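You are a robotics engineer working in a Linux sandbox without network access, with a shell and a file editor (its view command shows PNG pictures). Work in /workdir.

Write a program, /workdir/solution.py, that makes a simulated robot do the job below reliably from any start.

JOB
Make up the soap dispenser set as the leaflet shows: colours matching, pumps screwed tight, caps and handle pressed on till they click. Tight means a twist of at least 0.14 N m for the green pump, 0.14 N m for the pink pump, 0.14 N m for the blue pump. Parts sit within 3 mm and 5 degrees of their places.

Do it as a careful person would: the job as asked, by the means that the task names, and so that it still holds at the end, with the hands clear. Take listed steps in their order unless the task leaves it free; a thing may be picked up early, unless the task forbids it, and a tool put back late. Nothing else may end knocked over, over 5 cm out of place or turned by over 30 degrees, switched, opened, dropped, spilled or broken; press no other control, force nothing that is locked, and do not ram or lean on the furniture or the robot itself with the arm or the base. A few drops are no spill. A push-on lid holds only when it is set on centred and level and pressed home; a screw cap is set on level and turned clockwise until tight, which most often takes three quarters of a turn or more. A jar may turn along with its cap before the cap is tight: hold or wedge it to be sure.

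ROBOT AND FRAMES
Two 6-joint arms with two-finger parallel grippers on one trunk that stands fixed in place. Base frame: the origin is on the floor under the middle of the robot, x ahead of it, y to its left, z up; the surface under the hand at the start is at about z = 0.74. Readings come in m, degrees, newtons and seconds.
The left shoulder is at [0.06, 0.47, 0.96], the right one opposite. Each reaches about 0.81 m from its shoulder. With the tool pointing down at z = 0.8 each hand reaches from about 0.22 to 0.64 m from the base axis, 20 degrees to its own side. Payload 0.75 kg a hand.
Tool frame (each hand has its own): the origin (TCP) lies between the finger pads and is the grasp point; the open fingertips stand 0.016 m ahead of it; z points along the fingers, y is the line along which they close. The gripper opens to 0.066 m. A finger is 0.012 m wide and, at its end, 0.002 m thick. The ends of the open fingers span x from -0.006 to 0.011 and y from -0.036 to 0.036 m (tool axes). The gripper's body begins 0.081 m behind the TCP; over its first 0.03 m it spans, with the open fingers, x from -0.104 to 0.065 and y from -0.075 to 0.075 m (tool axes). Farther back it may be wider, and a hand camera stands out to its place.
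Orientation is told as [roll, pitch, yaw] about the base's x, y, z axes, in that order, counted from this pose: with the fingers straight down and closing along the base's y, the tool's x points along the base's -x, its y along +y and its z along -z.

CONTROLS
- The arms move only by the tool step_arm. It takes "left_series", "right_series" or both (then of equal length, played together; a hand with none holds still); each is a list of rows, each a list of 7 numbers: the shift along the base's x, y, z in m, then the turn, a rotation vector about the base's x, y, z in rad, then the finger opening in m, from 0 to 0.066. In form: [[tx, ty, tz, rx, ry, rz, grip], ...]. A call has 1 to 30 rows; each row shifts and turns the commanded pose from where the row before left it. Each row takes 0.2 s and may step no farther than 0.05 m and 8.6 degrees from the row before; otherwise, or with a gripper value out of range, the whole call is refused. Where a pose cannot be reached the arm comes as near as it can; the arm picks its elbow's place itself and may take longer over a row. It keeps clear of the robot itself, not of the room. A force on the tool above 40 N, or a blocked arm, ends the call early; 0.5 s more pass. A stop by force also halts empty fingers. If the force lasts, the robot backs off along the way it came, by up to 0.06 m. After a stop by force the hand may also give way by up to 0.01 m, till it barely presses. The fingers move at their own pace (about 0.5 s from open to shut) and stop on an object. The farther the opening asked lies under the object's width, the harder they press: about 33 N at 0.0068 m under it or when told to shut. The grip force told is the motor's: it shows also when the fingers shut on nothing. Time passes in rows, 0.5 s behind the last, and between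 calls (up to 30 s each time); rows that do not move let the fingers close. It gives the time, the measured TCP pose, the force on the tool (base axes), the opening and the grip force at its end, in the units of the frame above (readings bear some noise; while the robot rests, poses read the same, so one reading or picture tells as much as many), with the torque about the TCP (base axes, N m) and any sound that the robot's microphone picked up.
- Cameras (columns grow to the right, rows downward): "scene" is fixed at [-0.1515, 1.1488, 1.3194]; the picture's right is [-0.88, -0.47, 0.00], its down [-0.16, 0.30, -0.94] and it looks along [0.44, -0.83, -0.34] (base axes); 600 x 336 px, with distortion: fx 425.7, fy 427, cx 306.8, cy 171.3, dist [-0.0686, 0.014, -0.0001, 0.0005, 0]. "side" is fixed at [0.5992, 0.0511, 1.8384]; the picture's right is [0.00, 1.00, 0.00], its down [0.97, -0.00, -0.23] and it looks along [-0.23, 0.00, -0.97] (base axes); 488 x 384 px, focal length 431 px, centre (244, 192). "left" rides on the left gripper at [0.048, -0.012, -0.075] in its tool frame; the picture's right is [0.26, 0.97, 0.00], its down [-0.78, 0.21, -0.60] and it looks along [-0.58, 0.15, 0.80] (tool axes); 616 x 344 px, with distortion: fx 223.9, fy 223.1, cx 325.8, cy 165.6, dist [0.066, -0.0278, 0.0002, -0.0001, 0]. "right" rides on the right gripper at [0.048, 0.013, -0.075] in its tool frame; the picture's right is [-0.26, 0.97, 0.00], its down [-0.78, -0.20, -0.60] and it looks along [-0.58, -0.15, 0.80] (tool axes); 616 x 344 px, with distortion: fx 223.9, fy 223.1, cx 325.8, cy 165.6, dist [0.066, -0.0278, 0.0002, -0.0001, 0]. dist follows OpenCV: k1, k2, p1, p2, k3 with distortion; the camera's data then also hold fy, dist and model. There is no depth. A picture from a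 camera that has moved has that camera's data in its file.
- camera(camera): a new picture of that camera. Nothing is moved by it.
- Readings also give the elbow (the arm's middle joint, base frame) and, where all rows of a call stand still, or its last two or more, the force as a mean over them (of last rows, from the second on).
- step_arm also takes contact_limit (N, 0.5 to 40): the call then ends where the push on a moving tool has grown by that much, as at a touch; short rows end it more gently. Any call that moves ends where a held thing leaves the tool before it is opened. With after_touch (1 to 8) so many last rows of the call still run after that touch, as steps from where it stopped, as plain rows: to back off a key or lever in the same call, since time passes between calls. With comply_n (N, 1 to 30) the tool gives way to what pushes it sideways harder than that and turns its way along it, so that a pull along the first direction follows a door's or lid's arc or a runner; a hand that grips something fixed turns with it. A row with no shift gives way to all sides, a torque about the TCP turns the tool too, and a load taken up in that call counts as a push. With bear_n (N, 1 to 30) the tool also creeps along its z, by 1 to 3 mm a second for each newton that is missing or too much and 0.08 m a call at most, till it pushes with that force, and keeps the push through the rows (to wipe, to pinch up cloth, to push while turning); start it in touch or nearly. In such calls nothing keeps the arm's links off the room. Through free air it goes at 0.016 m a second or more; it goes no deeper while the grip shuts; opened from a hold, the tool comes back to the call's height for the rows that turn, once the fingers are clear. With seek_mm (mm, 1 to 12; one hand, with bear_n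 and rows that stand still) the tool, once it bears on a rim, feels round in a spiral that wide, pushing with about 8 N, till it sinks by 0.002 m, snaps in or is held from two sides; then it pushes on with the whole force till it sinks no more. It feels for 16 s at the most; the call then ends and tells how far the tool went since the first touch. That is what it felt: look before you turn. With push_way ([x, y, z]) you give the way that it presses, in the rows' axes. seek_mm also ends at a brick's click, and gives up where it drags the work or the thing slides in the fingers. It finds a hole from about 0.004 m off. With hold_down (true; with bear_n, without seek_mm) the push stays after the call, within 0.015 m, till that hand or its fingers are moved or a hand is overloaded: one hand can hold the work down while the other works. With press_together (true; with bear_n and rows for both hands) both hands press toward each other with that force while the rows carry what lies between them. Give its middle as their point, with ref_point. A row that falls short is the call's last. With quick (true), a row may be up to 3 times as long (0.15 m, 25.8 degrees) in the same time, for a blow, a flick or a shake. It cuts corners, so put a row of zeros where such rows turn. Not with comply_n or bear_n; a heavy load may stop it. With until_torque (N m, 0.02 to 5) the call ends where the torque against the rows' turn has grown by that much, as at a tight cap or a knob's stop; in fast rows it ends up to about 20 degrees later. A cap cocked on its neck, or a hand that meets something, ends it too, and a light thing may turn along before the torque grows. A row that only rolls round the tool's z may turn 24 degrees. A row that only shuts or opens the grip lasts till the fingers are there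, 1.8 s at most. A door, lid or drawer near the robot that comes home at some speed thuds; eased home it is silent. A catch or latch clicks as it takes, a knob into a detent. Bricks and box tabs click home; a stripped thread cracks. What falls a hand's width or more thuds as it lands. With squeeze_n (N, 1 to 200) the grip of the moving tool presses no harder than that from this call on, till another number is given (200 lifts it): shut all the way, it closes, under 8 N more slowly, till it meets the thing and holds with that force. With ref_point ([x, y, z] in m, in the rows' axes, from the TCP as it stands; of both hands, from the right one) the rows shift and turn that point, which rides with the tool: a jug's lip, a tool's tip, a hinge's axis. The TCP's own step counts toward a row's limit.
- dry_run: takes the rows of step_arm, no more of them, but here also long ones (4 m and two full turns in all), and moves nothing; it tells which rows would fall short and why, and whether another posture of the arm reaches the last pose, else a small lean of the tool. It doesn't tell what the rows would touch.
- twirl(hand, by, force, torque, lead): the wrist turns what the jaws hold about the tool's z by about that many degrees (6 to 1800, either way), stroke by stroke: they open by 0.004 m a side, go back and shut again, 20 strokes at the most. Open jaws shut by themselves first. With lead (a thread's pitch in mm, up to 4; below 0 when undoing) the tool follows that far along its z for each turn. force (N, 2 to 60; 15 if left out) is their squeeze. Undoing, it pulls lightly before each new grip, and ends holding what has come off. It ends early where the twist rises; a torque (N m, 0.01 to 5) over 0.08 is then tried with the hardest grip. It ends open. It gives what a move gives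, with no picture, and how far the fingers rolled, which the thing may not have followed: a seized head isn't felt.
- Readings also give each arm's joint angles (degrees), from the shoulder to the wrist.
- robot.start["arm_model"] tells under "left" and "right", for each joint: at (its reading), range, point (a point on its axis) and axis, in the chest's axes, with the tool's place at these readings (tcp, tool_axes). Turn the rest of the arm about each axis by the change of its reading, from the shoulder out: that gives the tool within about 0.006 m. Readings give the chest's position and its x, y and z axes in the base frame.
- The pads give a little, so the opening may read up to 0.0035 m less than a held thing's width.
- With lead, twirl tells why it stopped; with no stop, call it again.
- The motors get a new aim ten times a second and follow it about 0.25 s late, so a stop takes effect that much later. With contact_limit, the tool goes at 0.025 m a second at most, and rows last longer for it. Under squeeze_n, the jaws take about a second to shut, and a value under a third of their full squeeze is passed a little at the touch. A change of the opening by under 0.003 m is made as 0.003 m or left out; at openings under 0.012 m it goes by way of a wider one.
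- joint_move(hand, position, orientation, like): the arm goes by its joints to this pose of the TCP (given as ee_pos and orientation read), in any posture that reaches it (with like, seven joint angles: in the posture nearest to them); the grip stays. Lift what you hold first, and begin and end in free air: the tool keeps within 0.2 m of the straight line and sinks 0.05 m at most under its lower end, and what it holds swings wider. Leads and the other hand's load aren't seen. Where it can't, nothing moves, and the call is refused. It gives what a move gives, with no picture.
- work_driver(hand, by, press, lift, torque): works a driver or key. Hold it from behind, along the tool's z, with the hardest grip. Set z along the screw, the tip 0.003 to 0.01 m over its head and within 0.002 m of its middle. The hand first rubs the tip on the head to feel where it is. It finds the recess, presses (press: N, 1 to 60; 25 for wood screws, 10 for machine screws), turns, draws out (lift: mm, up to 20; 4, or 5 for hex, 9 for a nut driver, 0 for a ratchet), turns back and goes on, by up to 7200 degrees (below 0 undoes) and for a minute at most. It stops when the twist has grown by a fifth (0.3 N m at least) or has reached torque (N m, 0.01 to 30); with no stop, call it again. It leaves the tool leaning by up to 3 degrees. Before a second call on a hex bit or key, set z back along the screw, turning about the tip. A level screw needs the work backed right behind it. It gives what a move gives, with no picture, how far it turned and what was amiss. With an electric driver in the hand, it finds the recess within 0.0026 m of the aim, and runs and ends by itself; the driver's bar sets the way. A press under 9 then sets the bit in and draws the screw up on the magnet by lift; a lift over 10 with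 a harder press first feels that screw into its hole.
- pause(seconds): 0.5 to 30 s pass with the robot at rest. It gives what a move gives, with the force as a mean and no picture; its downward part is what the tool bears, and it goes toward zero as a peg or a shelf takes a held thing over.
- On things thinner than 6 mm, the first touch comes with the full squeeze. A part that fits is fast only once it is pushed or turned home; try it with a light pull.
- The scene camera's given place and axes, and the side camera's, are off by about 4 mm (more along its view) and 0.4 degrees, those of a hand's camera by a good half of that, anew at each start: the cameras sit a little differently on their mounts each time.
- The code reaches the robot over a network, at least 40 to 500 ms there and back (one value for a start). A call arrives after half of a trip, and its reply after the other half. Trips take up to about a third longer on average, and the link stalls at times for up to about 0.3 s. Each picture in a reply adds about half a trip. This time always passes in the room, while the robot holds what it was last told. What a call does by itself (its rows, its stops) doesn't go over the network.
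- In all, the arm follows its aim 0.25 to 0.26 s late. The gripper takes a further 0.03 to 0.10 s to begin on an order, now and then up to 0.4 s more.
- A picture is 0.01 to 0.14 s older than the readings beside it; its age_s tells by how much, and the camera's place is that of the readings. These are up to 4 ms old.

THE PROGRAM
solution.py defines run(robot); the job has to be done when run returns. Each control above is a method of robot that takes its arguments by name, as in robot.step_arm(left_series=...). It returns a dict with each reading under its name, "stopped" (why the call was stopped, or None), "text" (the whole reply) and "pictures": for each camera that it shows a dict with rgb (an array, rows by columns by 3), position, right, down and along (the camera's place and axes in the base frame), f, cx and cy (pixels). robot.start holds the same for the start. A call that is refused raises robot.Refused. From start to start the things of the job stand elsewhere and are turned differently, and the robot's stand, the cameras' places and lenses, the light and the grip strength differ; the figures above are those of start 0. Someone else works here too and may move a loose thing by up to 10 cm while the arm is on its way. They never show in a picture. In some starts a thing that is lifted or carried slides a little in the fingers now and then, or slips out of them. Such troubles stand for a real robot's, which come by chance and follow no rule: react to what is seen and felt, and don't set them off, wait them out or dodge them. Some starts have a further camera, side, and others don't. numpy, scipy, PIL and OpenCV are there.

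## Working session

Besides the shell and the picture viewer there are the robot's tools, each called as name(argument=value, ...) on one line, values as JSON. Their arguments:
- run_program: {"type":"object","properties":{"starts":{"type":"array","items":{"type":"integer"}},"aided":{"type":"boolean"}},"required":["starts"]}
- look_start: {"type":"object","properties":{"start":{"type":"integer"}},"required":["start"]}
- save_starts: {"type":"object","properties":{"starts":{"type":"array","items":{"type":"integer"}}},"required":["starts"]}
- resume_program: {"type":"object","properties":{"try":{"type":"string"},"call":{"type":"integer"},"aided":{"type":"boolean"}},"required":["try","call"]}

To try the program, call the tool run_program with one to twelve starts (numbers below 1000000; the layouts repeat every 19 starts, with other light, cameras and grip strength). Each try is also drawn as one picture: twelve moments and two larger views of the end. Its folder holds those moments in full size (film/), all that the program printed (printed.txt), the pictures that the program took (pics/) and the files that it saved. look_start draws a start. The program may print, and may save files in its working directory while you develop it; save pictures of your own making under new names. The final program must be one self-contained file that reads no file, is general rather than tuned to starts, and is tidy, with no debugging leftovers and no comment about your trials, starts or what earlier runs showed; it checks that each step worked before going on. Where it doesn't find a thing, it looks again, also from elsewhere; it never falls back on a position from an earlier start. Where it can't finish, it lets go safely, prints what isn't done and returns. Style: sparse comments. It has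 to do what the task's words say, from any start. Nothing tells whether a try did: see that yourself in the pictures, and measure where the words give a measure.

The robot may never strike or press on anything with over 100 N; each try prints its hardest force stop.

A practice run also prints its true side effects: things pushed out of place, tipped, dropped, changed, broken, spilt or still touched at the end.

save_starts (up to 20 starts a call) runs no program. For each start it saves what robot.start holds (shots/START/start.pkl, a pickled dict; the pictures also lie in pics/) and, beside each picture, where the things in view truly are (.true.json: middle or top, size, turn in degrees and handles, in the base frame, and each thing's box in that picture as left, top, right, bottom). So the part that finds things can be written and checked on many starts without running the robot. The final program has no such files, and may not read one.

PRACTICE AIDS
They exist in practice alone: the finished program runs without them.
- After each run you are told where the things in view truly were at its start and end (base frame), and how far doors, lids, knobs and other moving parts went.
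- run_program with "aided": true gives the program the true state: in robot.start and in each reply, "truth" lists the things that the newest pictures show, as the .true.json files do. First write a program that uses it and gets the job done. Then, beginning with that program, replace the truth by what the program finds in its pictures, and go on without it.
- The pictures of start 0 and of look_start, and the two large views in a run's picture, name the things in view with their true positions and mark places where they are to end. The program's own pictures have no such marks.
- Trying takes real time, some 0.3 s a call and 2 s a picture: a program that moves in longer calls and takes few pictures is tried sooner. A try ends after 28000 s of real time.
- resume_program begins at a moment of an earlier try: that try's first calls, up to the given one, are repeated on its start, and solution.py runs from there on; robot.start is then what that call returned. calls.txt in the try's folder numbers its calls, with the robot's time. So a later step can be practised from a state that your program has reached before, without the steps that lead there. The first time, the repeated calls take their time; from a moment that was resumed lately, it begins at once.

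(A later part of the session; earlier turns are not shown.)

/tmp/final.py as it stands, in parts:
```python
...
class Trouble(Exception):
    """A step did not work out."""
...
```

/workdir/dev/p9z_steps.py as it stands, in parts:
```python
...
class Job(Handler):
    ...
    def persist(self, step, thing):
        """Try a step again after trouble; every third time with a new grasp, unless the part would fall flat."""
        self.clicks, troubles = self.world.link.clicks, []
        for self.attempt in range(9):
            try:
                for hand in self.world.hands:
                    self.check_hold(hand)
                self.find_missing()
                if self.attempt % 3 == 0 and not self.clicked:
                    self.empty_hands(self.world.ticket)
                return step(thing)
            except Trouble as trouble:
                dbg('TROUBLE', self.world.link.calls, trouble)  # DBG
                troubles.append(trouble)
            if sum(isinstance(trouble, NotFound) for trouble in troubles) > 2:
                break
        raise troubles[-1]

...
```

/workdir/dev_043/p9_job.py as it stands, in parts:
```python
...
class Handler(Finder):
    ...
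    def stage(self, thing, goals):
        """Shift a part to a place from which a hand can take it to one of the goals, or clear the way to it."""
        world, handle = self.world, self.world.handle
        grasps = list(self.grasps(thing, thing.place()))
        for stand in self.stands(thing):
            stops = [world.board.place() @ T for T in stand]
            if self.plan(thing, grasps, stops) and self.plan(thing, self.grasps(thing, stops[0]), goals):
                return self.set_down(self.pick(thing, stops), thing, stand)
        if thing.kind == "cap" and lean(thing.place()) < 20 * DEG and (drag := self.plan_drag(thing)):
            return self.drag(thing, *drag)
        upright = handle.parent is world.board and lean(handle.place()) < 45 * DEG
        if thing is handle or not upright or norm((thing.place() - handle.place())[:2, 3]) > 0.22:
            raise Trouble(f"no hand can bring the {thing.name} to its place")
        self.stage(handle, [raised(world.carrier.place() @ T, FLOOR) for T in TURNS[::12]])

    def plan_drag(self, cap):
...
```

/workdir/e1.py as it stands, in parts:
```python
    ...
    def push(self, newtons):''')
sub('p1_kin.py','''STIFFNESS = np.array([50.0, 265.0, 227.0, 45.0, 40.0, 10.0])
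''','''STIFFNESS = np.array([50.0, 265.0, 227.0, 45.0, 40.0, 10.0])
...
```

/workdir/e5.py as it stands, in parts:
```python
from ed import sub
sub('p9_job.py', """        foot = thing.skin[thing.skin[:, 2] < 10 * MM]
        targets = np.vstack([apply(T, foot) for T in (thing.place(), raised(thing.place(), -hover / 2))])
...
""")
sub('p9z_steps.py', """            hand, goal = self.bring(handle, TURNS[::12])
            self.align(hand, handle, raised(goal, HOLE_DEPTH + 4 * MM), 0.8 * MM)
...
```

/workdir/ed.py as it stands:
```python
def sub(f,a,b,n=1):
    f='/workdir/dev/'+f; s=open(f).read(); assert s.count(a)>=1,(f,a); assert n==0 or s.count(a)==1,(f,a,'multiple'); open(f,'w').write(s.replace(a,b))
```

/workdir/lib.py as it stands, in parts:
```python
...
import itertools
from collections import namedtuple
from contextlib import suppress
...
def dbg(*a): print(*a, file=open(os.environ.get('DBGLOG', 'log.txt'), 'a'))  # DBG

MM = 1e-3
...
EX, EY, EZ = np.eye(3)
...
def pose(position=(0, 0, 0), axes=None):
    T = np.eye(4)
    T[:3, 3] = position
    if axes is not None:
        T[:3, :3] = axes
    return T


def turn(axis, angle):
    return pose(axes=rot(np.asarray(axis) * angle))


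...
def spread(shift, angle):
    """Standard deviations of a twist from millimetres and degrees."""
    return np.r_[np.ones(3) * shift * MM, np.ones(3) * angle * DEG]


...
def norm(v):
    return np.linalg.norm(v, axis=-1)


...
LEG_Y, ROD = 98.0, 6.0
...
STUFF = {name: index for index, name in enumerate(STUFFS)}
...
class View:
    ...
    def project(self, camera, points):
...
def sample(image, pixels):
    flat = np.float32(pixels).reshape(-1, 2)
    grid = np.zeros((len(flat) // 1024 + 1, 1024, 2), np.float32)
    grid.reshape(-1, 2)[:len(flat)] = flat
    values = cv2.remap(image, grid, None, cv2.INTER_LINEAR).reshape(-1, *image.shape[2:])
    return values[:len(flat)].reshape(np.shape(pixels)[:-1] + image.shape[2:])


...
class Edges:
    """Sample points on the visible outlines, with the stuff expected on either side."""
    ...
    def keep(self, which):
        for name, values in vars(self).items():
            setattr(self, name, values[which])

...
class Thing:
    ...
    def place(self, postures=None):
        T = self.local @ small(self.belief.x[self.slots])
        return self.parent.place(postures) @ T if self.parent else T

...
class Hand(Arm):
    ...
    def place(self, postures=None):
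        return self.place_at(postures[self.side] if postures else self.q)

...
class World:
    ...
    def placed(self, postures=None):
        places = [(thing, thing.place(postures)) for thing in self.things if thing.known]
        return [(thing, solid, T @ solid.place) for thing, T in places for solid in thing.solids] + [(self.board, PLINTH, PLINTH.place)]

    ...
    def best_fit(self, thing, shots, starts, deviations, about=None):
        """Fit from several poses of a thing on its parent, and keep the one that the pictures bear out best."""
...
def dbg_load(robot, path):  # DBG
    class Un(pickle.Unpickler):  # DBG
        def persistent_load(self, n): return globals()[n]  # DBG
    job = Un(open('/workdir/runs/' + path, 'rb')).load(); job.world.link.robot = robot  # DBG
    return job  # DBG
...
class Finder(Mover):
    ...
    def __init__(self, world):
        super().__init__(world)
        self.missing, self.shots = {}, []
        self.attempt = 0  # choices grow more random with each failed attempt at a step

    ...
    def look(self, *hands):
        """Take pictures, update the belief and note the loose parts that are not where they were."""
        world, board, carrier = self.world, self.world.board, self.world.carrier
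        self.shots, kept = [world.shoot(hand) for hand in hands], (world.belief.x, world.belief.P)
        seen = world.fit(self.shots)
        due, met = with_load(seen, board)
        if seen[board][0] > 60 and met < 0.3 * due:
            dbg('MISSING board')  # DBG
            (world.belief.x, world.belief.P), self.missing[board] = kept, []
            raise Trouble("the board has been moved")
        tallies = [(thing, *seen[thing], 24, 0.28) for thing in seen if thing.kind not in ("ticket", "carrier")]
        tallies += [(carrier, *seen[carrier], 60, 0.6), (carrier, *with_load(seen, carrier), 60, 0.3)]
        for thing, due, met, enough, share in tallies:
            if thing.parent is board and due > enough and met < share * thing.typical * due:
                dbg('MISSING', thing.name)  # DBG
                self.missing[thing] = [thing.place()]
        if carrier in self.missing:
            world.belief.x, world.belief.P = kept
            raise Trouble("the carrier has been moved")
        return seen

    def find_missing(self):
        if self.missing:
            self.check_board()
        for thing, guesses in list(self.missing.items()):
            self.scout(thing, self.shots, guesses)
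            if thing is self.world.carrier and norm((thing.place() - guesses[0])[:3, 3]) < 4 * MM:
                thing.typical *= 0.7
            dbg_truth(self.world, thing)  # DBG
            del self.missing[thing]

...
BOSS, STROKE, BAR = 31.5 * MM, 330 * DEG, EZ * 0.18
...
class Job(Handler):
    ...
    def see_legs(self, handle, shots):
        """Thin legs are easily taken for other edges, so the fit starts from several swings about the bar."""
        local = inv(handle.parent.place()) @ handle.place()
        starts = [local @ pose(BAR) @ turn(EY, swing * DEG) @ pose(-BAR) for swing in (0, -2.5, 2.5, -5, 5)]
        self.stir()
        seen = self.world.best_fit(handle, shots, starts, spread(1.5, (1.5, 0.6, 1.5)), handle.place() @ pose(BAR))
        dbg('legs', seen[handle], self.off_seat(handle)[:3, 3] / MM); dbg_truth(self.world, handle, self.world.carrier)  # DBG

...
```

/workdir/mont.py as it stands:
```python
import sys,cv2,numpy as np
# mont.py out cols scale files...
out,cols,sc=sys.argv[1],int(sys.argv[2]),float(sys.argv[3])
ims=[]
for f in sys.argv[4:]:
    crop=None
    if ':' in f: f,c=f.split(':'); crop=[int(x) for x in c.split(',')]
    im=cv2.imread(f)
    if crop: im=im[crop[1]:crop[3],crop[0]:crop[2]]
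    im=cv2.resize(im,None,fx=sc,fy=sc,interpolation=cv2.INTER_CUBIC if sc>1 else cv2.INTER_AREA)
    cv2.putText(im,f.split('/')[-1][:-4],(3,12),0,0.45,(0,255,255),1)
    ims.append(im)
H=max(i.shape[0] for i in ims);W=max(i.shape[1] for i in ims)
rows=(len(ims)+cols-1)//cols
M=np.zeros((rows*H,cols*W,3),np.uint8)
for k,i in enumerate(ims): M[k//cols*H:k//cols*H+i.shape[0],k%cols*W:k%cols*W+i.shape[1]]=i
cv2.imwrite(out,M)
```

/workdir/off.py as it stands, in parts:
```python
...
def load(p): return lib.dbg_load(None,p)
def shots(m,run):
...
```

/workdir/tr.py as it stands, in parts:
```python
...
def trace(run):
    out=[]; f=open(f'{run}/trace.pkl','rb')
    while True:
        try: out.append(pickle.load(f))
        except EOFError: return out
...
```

View /workdir/runs/044_start232/ov/0037l.jpg

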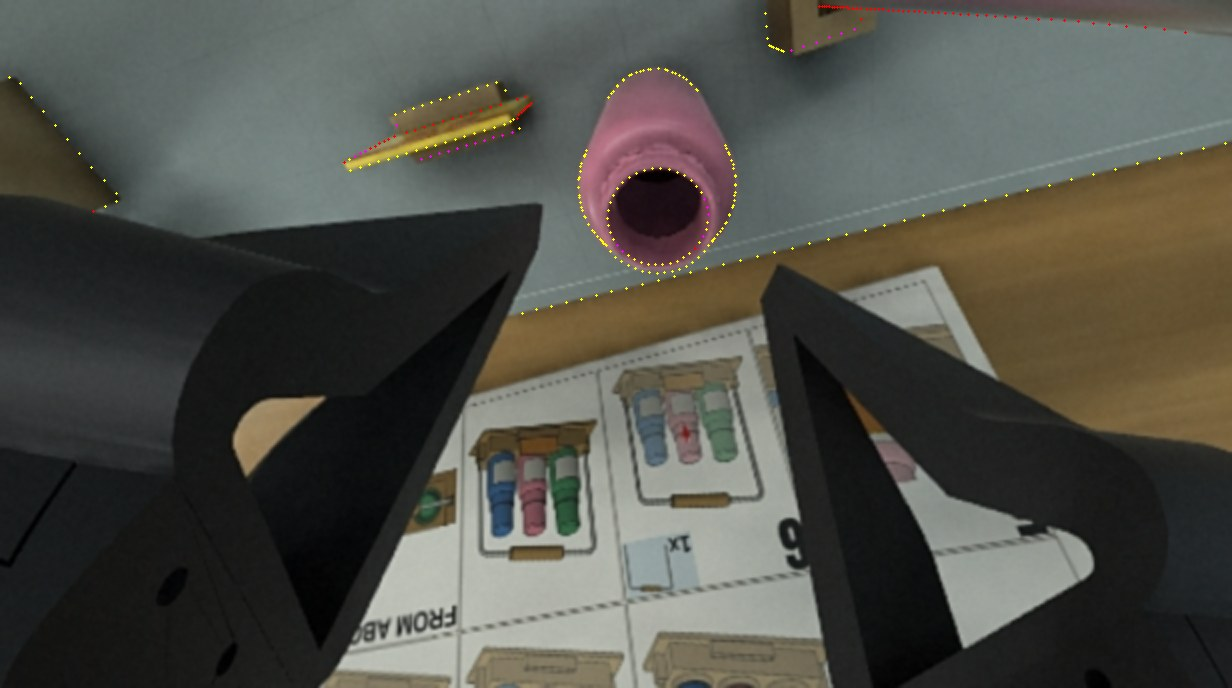

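```bash
cd /workdir; sed -n 1,175p dev/p5_view.py
```

```text
# ---------------------------------------------------------------- pictures

STUFFS = ["none", "board", "hole", "white", "grey", "steel", "wood", "ticket", "green", "pink", "blue"]
STUFF = {name: index for index, name in enumerate(STUFFS)}
BOARD_TINT = np.array([0.88, 1.0, 1.05])
# hue, its tolerance (degrees) and the least saturation, with the board taken as neutral
HUES = {"wood": [(32, 20, 0.3)], "ticket": [(25, 45, 0.6), (51, 11, 0.55)], "green": [(135, 40, 0.25)],
        "pink": [(342, 22, 0.22)], "blue": [(217, 28, 0.3)]}


class View:
    """One picture, with a soft mask for each colour."""

    def __init__(self, picture, tint=BOARD_TINT):
        axes = np.array([picture["right"], picture["down"], picture["along"]], float).T
        u, _, v = np.linalg.svd(axes)
        self.told = pose(picture["position"], u @ v)
        self.focal = np.array([picture["f"], picture.get("fy", picture["f"])])
        self.centre = np.array([picture["cx"], picture["cy"]])
        self.dist = np.array(picture.get("dist", np.zeros(5)), float)
        self.raw = cv2.GaussianBlur(np.asarray(picture["rgb"], np.float32), (0, 0), 0.6)
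        self.size = np.array(self.raw.shape[1::-1])
        self.widest = 1.1 * np.sum((np.maximum(self.centre, self.size - self.centre) / self.focal) ** 2)
        self.clear = np.zeros(self.raw.shape[:2], np.float32)
        self.clear[2:-2, 2:-2] = 1
        self.depth = 2 * cv2.erode(self.clear, None)
        self.balance(tint)

    def balance(self, tint):
        rgb = self.raw / np.float32(tint / tint[1])
        self.rgb, self.light = rgb, rgb.mean(2)
        self.hue, saturation, value = cv2.split(cv2.cvtColor(cv2.GaussianBlur(rgb, (0, 0), 0.6), cv2.COLOR_RGB2HSV))
        self.saturation = saturation * value / (value + 6)
        self.masks = {name: np.mean([self.mask(*hue) for hue in hues], 0) for name, hues in HUES.items()}

    def mask(self, middle, tolerance, least):
        off = np.abs((self.hue - middle + 180) % 360 - 180)
        return np.clip((tolerance - off) / 8 + 0.5, 0, 1) * np.clip((self.saturation - least) / 0.12 + 0.5, 0, 1)

    def neutral_tint(self):
        grey = (self.saturation < 0.22) & (self.light > 0.6 * np.median(self.light[self.clear > 0])) & (self.clear > 0)
        return np.median(self.raw[grey] / self.raw[grey][:, 1:2], 0) if grey.sum() > 3000 else BOARD_TINT

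    def blank(self, image, camera, points, rim=4, value=0.0):
        """Fill the image where the convex body with these corners appears."""
        if ((points - camera[:3, 3]) @ camera[:3, 2]).max() > 0.02:
            hull = cv2.convexHull(np.int32(np.round(self.project(camera, points))))
            cv2.fillConvexPoly(image, hull, value)
            cv2.polylines(image, [hull], True, value, rim)

    def hide(self, camera, bodies):
        """Note where, and from what distance on, convex bodies block the sight."""
        for points in sorted(bodies, key=lambda points: -norm(points - camera[:3, 3]).min()):
            self.blank(self.clear, camera, points)
            self.blank(self.depth, camera, points, 6, norm(points - camera[:3, 3]).min() - 0.02)

    def project(self, camera, points):
        local = (np.asarray(points) - camera[:3, 3]) @ camera[:3, :3]
        depth = np.maximum(local[..., 2], 1e-4)
        x, y = local[..., 0] / depth, local[..., 1] / depth
        r2 = x * x + y * y
        k1, k2, p1, p2, _ = self.dist
        near = np.minimum(r2, self.widest)
        scale = 1 + k1 * near + k2 * near ** 2
        inside = r2 < self.widest
        flat = np.stack([x * scale + inside * (2 * p1 * x * y + p2 * (r2 + 2 * x * x)),
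                         y * scale + inside * (2 * p2 * x * y + p1 * (r2 + 2 * y * y))], -1)
        return np.clip(flat * self.focal + self.centre, -9000, 9000)

    def rays(self, camera, pixels):
        K = np.array([[self.focal[0], 0, self.centre[0]], [0, self.focal[1], self.centre[1]], [0, 0, 1]])
        flat = cv2.undistortPoints(np.asarray(pixels, float).reshape(-1, 1, 2), K, self.dist).reshape(-1, 2)
        return unit(np.c_[flat, np.ones(len(flat))]) @ camera[:3, :3].T


def sample(image, pixels):
    flat = np.float32(pixels).reshape(-1, 2)
    grid = np.zeros((len(flat) // 1024 + 1, 1024, 2), np.float32)
    grid.reshape(-1, 2)[:len(flat)] = flat
    values = cv2.remap(image, grid, None, cv2.INTER_LINEAR).reshape(-1, *image.shape[2:])
    return values[:len(flat)].reshape(np.shape(pixels)[:-1] + image.shape[2:])


def cast(placed, eye, rays):
    """Index and distance of the first solid on each ray; placed lists (owner, solid, pose)."""
    first, depth = np.full(len(rays), -1), np.full(len(rays), np.inf)
    for index, (_, solid, T) in enumerate(placed):
        to_middle = T[:3, 3] - eye
        outside = to_middle @ to_middle - solid.reach ** 2
        near = np.flatnonzero(rays @ to_middle > np.sqrt(outside)) if outside > 0 else np.arange(len(rays))
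        if len(near):
            t = solid.hit(-to_middle @ T[:3, :3], rays[near] @ T[:3, :3])
            closer = t < depth[near]
            first[near[closer]], depth[near[closer]] = index, t[closer]
    return first, depth


class Edges:
    """Sample points on the visible outlines, with the stuff expected on either side."""

    def __init__(self, view, camera, placed, spacing=4.0):
        eye, focal = camera[:3, 3], view.focal[0]
        points, normals, solids = [np.zeros((0, 3))], [np.zeros((0, 3))], [np.zeros(0, int)]
        for index, (_, solid, T) in enumerate(placed):
            to_middle = T[:3, 3] - eye
            if solid.traced and to_middle @ camera[:3, 2] > 0.45 * norm(to_middle) - solid.reach:
                step = spacing * max(norm(to_middle), 0.08) / focal * (2 if solid.stuff == "board" else 1)
                p, t = solid.outline(-to_middle @ T[:3, :3], step)
                p = apply(T, p)
                n = unit(np.cross(t @ T[:3, :3].T, p - eye))
                points.append(p)
                normals.append(n * np.sign(-n @ to_middle)[:, None])
                solids.append(np.full(len(p), index))
        self.point, self.normal, self.solid = np.vstack(points), np.vstack(normals), np.hstack(solids)
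        self.keep(sample(view.depth, view.project(camera, self.point)) > norm(self.point - eye))
        reach = norm(self.point - eye)
        rays = (self.point - eye) / reach[:, None]
        offsets = np.array([-1.8, -0.15, 0.15, 2.5]) / focal
        first, depth = cast(placed, eye, (rays + offsets[:, None, None] * self.normal).reshape(-1, 3))
        first, depth = first.reshape(4, -1), depth.reshape(4, -1)
        stuffs = np.array([STUFF[solid.stuff] for _, solid, _ in placed] + [0])
        self.inner, self.outer = stuffs[self.solid], stuffs[first[2]]
        self.keep((stuffs[first[0]] == self.inner) & (stuffs[first[1]] == self.inner)
                  & (np.abs(depth[1] - reach) < 8 * MM) & (depth[2] > reach - 2 * MM)
                  & (self.outer != self.inner) & (stuffs[first[3]] == self.outer))

    def keep(self, which):
        for name, values in vars(self).items():
            setattr(self, name, values[which])

    def measure(self, view, camera, span):
        """Find each edge within span pixels; shift is the angle from the model to it along the normal."""
        eye = camera[:3, 3]
        reach = norm(self.point - eye)[:, None]
        pixel = view.project(camera, self.point)
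        across = view.project(camera, self.point + 1e-3 * reach * self.normal) - pixel
        along = unit(view.project(camera, self.point + 1e-3 * np.cross(self.normal, self.point - eye)) - pixel)
        self.per_pixel = 1e-3 / np.maximum(norm(across), 1e-6)
        span = np.broadcast_to(span, len(pixel))
        half = int(2 * np.max(span, initial=1)) + 6
        steps = np.arange(-half, half + 1) / 2
        line = pixel[:, None] + steps[:, None] * unit(across)[:, None]
        band = line + np.array([-1.2, 0, 1.2])[:, None, None, None] * along[:, None]
        inside, outside = slice(0, -8), slice(8, None)
        rgb = sample(view.rgb, band).mean(0)
        level = (rgb[:, inside] + rgb[:, outside]).mean(2) / 2 + 8
        change = rgb[:, 6:-2] - rgb[:, 2:-6]
        lighter = change.mean(2)
        hole = self.inner == STUFF["hole"]
        slope = np.where(hole[:, None], lighter, norm(change - 0.6 * lighter[..., None]))
        fits = np.ones_like(slope)
        plain = self.inner < STUFF["wood"]
        for name in HUES:
            for sign, rows in ((1, self.inner == STUFF[name]), (-1, plain & (self.outer == STUFF[name]))):
                if name == "wood" and sign < 0:
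                    rows = rows | (self.inner == STUFF["board"])
                if rows.any():
                    mask = sample(view.masks[name], band[:, rows]).mean(0)
                    fits[rows] = np.where(hole[rows, None], mask[:, outside], sign * (mask[:, inside] - mask[:, outside]))
        clear = sample(view.depth, line) > reach
        strength = slope / level
        # A steel rod has no colour of its own, so its edge counts only together with the one across it.
        rod = self.inner == STUFF["steel"]
        twin = sample(view.rgb, band[:, rod] - (across * ROD / reach)[rod, None]).mean(0)
        twin = twin[:, 6:-2] - twin[:, 2:-6]
        twin = norm(twin - 0.6 * twin.mean(2, keepdims=True)) / level[rod]
        strength[rod] = np.minimum(np.sqrt(strength[rod] * twin), 2 * twin)
        peak = np.zeros_like(slope, bool)
        peak[:, 1:-1] = (slope[:, 1:-1] >= slope[:, :-2]) & (slope[:, 1:-1] > slope[:, 2:])
        steps = steps[4:-4]
        usable = peak & clear[:, inside] & clear[:, outside] & (fits > 0.3) & (strength > 0.07)
        usable &= np.abs(steps) <= span[:, None]
        score = usable * np.abs(strength) * fits * np.exp(-(steps / span[:, None]) ** 2)
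```

```bash
cd /workdir; cat > e6.py <<'EOF'
from ed import sub
sub('p5_view.py', """        self.keep(sample(view.depth, view.project(camera, self.point)) > norm(self.point - eye))
        reach = norm(self.point - eye)
""", """        stuffs = np.array([STUFF[solid.stuff] for _, solid, _ in placed] + [0])
        across = self.point - ROD * MM * self.normal * (stuffs[self.solid, None] == STUFF["steel"])
        self.keep(sample(view.depth, view.project(camera, [self.point, across])).min(0) > norm(self.point - eye))
        reach = norm(self.point - eye)
""")
sub('p5_view.py', """        stuffs = np.array([STUFF[solid.stuff] for _, solid, _ in placed] + [0])
        self.inner,""", """        self.inner,""")
sub('p1_kin.py', "from collections import namedtuple", "from collections import Counter, namedtuple")
sub('p9_job.py', """        self.missing, self.shots = {}, []
        self.attempt""", """        self.missing, self.shots, self.false_alarms = {}, [], Counter()
        self.attempt""")
sub('p9_job.py', """        tallies = [(thing, *seen[thing], 24, 0.28) for thing in seen if thing.kind not in ("ticket", "carrier")]
""", """        loose = [thing for thing in seen if thing not in (world.ticket, carrier)]
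        tallies = [(thing, *seen[thing], 24 * 3 ** self.false_alarms[thing], 0.28) for thing in loose]
""")
sub('p9_job.py', """            if thing is self.world.carrier and norm((thing.place() - guesses[0])[:3, 3]) < 4 * MM:
                thing.typical *= 0.7
""", """            if norm((thing.place() - guesses[0])[:3, 3]) < 4 * MM:
                self.false_alarms[thing] += 1
                if thing is self.world.carrier:
                    thing.typical *= 0.7
""")
sub('p9z_steps.py', """        seen = self.world.best_fit(handle, shots, starts, spread(1.5, (1.5, 0.6, 1.5)), handle.place() @ pose(BAR))
        dbg('legs', seen[handle], """, """        self.world.best_fit(handle, shots, starts, spread(1.5, (1.5, 0.6, 1.5)), handle.place() @ pose(BAR))
        dbg('legs', """)
EOF
python3 e6.py; ./build.sh; cat > t69.py <<'EOF'
import os,sys,glob,copy; os.environ['DBGLOG']='/dev/stdout'
from lib import *
import lib
os.makedirs('/tmp/rp0',exist_ok=True); os.chdir('/tmp/rp0')
class R:
    Refused=ZeroDivisionError
    def __init__(s,run): s.f=open(f'{run}/trace.pkl','rb'); s.n=-1
    def nxt(s,name=None):
        s.n,nm,s.a,r=pickle.load(s.f); return r
    def camera(s,**k): return s.nxt('camera')
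r=R('/workdir/runs/044_start232')
for n in (36,55):
    while r.n<n: r.nxt()
    job=dbg_load(r,f'044_start232/ck_{n}.pkl'); job.false_alarms=Counter(); job.look(job.world.hands[0]); print(job.missing)
e=Edges(job.shots[0].view, job.shots[0].camera@turn(EX,np.pi), job.world.placed()); print(e.point.shape)
EOF
python3 t69.py; (python3 t68.py 0 > /tmp/a0 & python3 t68.py 1 > /tmp/a1; wait); sort /tmp/a0 /tmp/a1; grep -c MISSING runs/04[01]_*/log.txt | tr '\n' ' '
```

```text
{}
{}
(0, 3)
036_104   0.6,-1.5    0.7,-1.6  |   0.5,-1.3    1.2,-2.3  | 10
036_119   0.0,-0.5   -0.6,-0.3  |  -5.9,-0.0   -0.7,-0.3  | 8
036_90   0.5, 0.2   -0.4,-0.1  |   0.1, 0.1   -0.4,-0.2  | 7
036_91  -1.5, 1.0   -1.7, 1.0  |  -1.5, 1.0   -0.6, 0.7  | 11
036_93   1.9, 0.8    2.1, 0.7  |   1.1, 0.8    3.8, 0.7  | 9
036_94   0.1, 0.7   -1.2,-0.1  |  -0.0, 0.6   -1.3,-0.1  | 9
036_95   0.1, 0.2   -0.5,-0.2  |  -0.4, 0.0   -0.5,-0.2  | 7
036_96   0.4, 0.3    0.5, 0.4  |   0.4, 0.3    0.5, 0.4  | 11
036_97  -0.2,-0.2   -0.0,-0.2  |  -0.4,-0.1   -0.0,-0.2  | 9
036_98   0.6, 0.4    0.9, 0.3  |   0.2, 0.4    0.8, 0.4  | 6
036_99   0.6,-1.2   -0.1,-0.6  |   0.4,-1.1   -0.2,-0.5  | 11
039_200  -0.9, 0.3   -1.0, 0.2  |  -1.1, 0.3   -1.4, 0.2  | 12
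039_203   1.2, 0.1    1.1, 0.1  |   1.1, 0.1    0.8, 0.2  | 6
039_206   0.6, 0.3    1.0, 0.2  |   0.5, 0.3    1.0, 0.2  | 7
039_207   3.4, 0.3    3.6, 0.3  |   2.0, 0.2    2.7, 0.3  | 9
041_212  -0.0, 0.0   -0.3, 0.2  |  -0.2, 0.1   -0.4, 0.2  | 10
041_213  -0.4, 0.2   -0.9, 0.6  |  -0.8, 0.5    0.1,-0.0  | 15
041_214  -0.8, 0.4   -0.5, 0.6  |  -1.2, 0.2   -0.4, 0.5  | 10
041_215   3.2, 0.4    1.2, 0.2  |   0.5,-0.1    1.2, 0.2  | 6
041_216  -2.6, 1.4    0.1,-0.1  |  -5.4, 2.0    0.7, 0.1  | 13
041_217   0.4, 0.9    0.8, 0.7  |   0.1, 1.1    0.7, 0.8  | 10
041_218  -0.2,-0.2   -0.4, 0.1  |  -0.3, 0.0   -0.5, 0.2  | 12
041_219   0.4, 0.4    0.4, 0.4  |   0.3, 0.4    0.4, 0.4  | 8
041_220  -0.1, 0.4   -0.1, 0.4  |  -0.2, 0.4   -0.0, 0.4  | 6
041_221  -4.2, 0.6    0.6, 0.8  |  -4.6, 0.5    0.6, 0.8  | 12
041_222   1.1,-0.7    1.1,-0.4  |   1.1,-0.7    1.2,-0.5  | 7
041_223   0.2,-0.3   -2.1, 1.9  |  -2.2, 2.0   -3.5, 2.9  | 5
runs/040_start207/log.txt:8 runs/041_start212/log.txt:3 runs/041_start213/log.txt:4 runs/041_start214/log.txt:0 runs/041_start215/log.txt:2 runs/041_start216/log.txt:0 runs/041_start217/log.txt:0 runs/041_start218/log.txt:0 runs/041_start219/log.txt:0 runs/041_start220/log.txt:0 runs/041_start221/log.txt:0 runs/041_start222/log.txt:0 runs/041_start223/log.txt:1 
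```

```bash
cd /workdir; for s in $(seq 224 235); do python3 - <<EOF
L=[l.split() for l in open('runs/043_start$s/calls.txt') if l[0].isdigit()]
s=''.join(l[3][0] for l in L)
import re
print($s,len(s),[(m.start()+1,int(float(L[m.start()][1])),m.group().count('c')) for m in re.finditer(r'(s{1,2}c){6,}',s)])
EOF
done
```

```text
224 570 [(3, 12, 7), (514, 1115, 8)]
225 593 [(2, 11, 9), (409, 996, 10), (452, 1101, 9)]
226 554 [(2, 12, 7)]
227 514 [(2, 12, 7)]
228 582 [(2, 11, 7)]
229 571 [(2, 10, 7), (34, 87, 10)]
230 547 [(2, 11, 7), (408, 942, 9)]
231 583 [(2, 11, 7)]
232 730 [(2, 11, 7), (35, 93, 58)]
233 570 [(2, 5, 7)]
234 603 [(2, 11, 7), (285, 633, 8)]
235 553 [(2, 11, 7)]
```

```bash
cd /workdir; cat > ev.py <<'EOF'
import sys,glob,os
# ev.py run:call ... -> the three pictures before and one after each call
out=[]
for a in sys.argv[1:]:
    run,call=a.split(':'); run='runs/'+run
    cams=[int(l.split()[0]) for l in open(run+'/calls.txt') if l.strip().endswith('camera')]
    pics=sorted(p for p in glob.glob(run+'/pics/*.png') if '/000_' not in p); pics.sort(key=lambda p:int(os.path.basename(p).split('_')[0]))
    i=next(k for k,c in enumerate(cams) if c>=int(call)); out+=pics[i-1:i+2]+[pics[i+7]]
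os.system('python3 mont.py m1.png 4 0.62 '+' '.join(out))
EOF
python3 ev.py 043_start224:514 043_start225:409 043_start225:452 043_start229:34 043_start230:408 043_start234:285
```

```text
(no output)
```

View /workdir/m1.png

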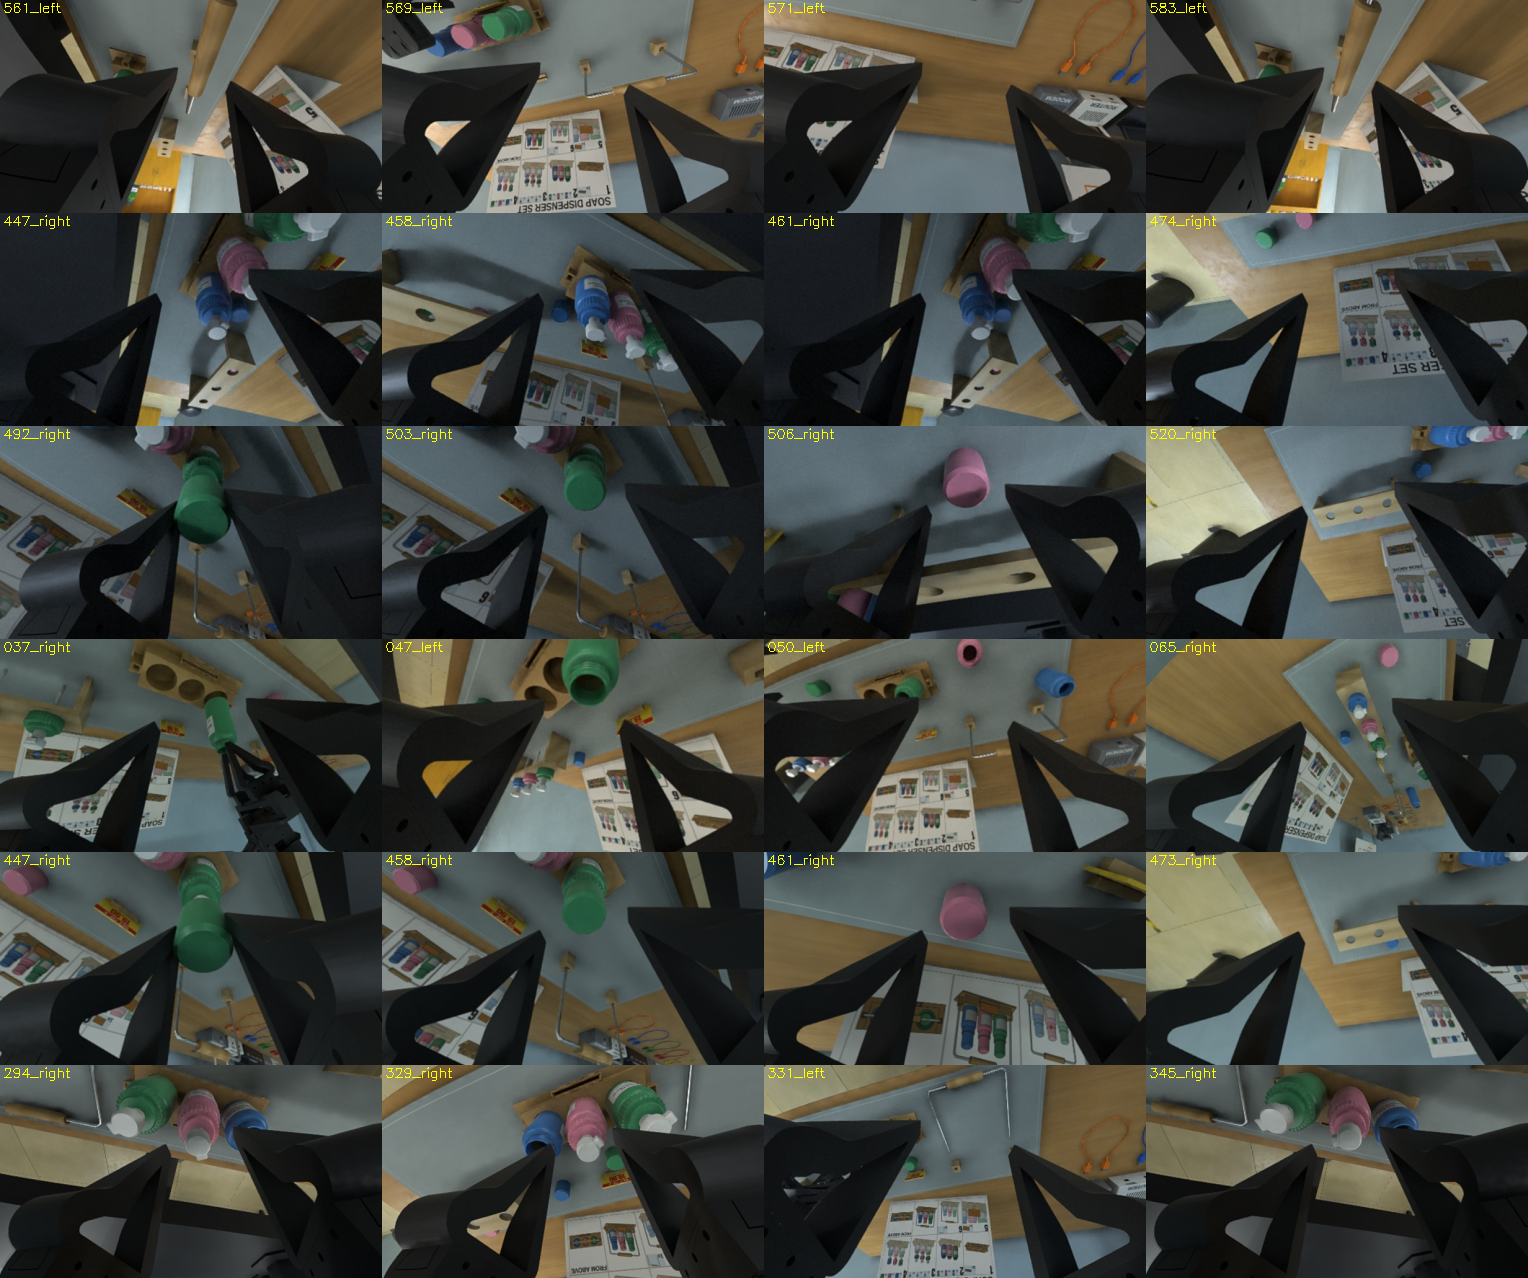

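```bash
cd /workdir; python3 - <<'EOF'
from ed import sub
sub('p9z_steps.py', """                troubles.append(trouble)
""", """                print(f"Setback with the {thing.name}: {trouble}.")
                troubles.append(trouble)
""")
sub('p9_job.py', """            raise Trouble(f"no hand can bring the {thing.name} to its place")
""", """            raise Trouble(f"no hand can bring the {thing.name} to its place")
        print(f"Laying the handle aside to reach the {thing.name}.")
""")
EOF
./build.sh; rm -rf dev_045; cp -r dev dev_045; python3 final.py; cp solution.py final_045.py; grep -ciE "dbg|pickle|open\(|truth" solution.py; python3 -c "import solution"; diff final_043.py final_045.py
```

```text
2198 lines; longest 136 ; suspicious: []
0
7c7
< from collections import namedtuple
---
> from collections import Counter, namedtuple
615c615,617
<         self.keep(sample(view.depth, view.project(camera, self.point)) > norm(self.point - eye))
---
>         stuffs = np.array([STUFF[solid.stuff] for _, solid, _ in placed] + [0])
>         across = self.point - ROD * MM * self.normal * (stuffs[self.solid, None] == STUFF["steel"])
>         self.keep(sample(view.depth, view.project(camera, [self.point, across])).min(0) > norm(self.point - eye))
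621d622
<         stuffs = np.array([STUFF[solid.stuff] for _, solid, _ in placed] + [0])
1269c1270
<         self.missing, self.shots = {}, []
---
>         self.missing, self.shots, self.false_alarms = {}, [], Counter()
1338c1339,1340
<         tallies = [(thing, *seen[thing], 24, 0.28) for thing in seen if thing.kind not in ("ticket", "carrier")]
---
>         loose = [thing for thing in seen if thing not in (world.ticket, carrier)]
>         tallies = [(thing, *seen[thing], 24 * 3 ** self.false_alarms[thing], 0.28) for thing in loose]
1353,1354c1355,1358
<             if thing is self.world.carrier and norm((thing.place() - guesses[0])[:3, 3]) < 4 * MM:
<                 thing.typical *= 0.7
---
>             if norm((thing.place() - guesses[0])[:3, 3]) < 4 * MM:
>                 self.false_alarms[thing] += 1
>                 if thing is self.world.carrier:
>                     thing.typical *= 0.7
1603a1608
>         print(f"Laying the handle aside to reach the {thing.name}.")
2125c2130
<         seen = self.world.best_fit(handle, shots, starts, spread(1.5, (1.5, 0.6, 1.5)), handle.place() @ pose(BAR))
---
>         self.world.best_fit(handle, shots, starts, spread(1.5, (1.5, 0.6, 1.5)), handle.place() @ pose(BAR))
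2138a2144
>                 print(f"Setback with the {thing.name}: {trouble}.")
```

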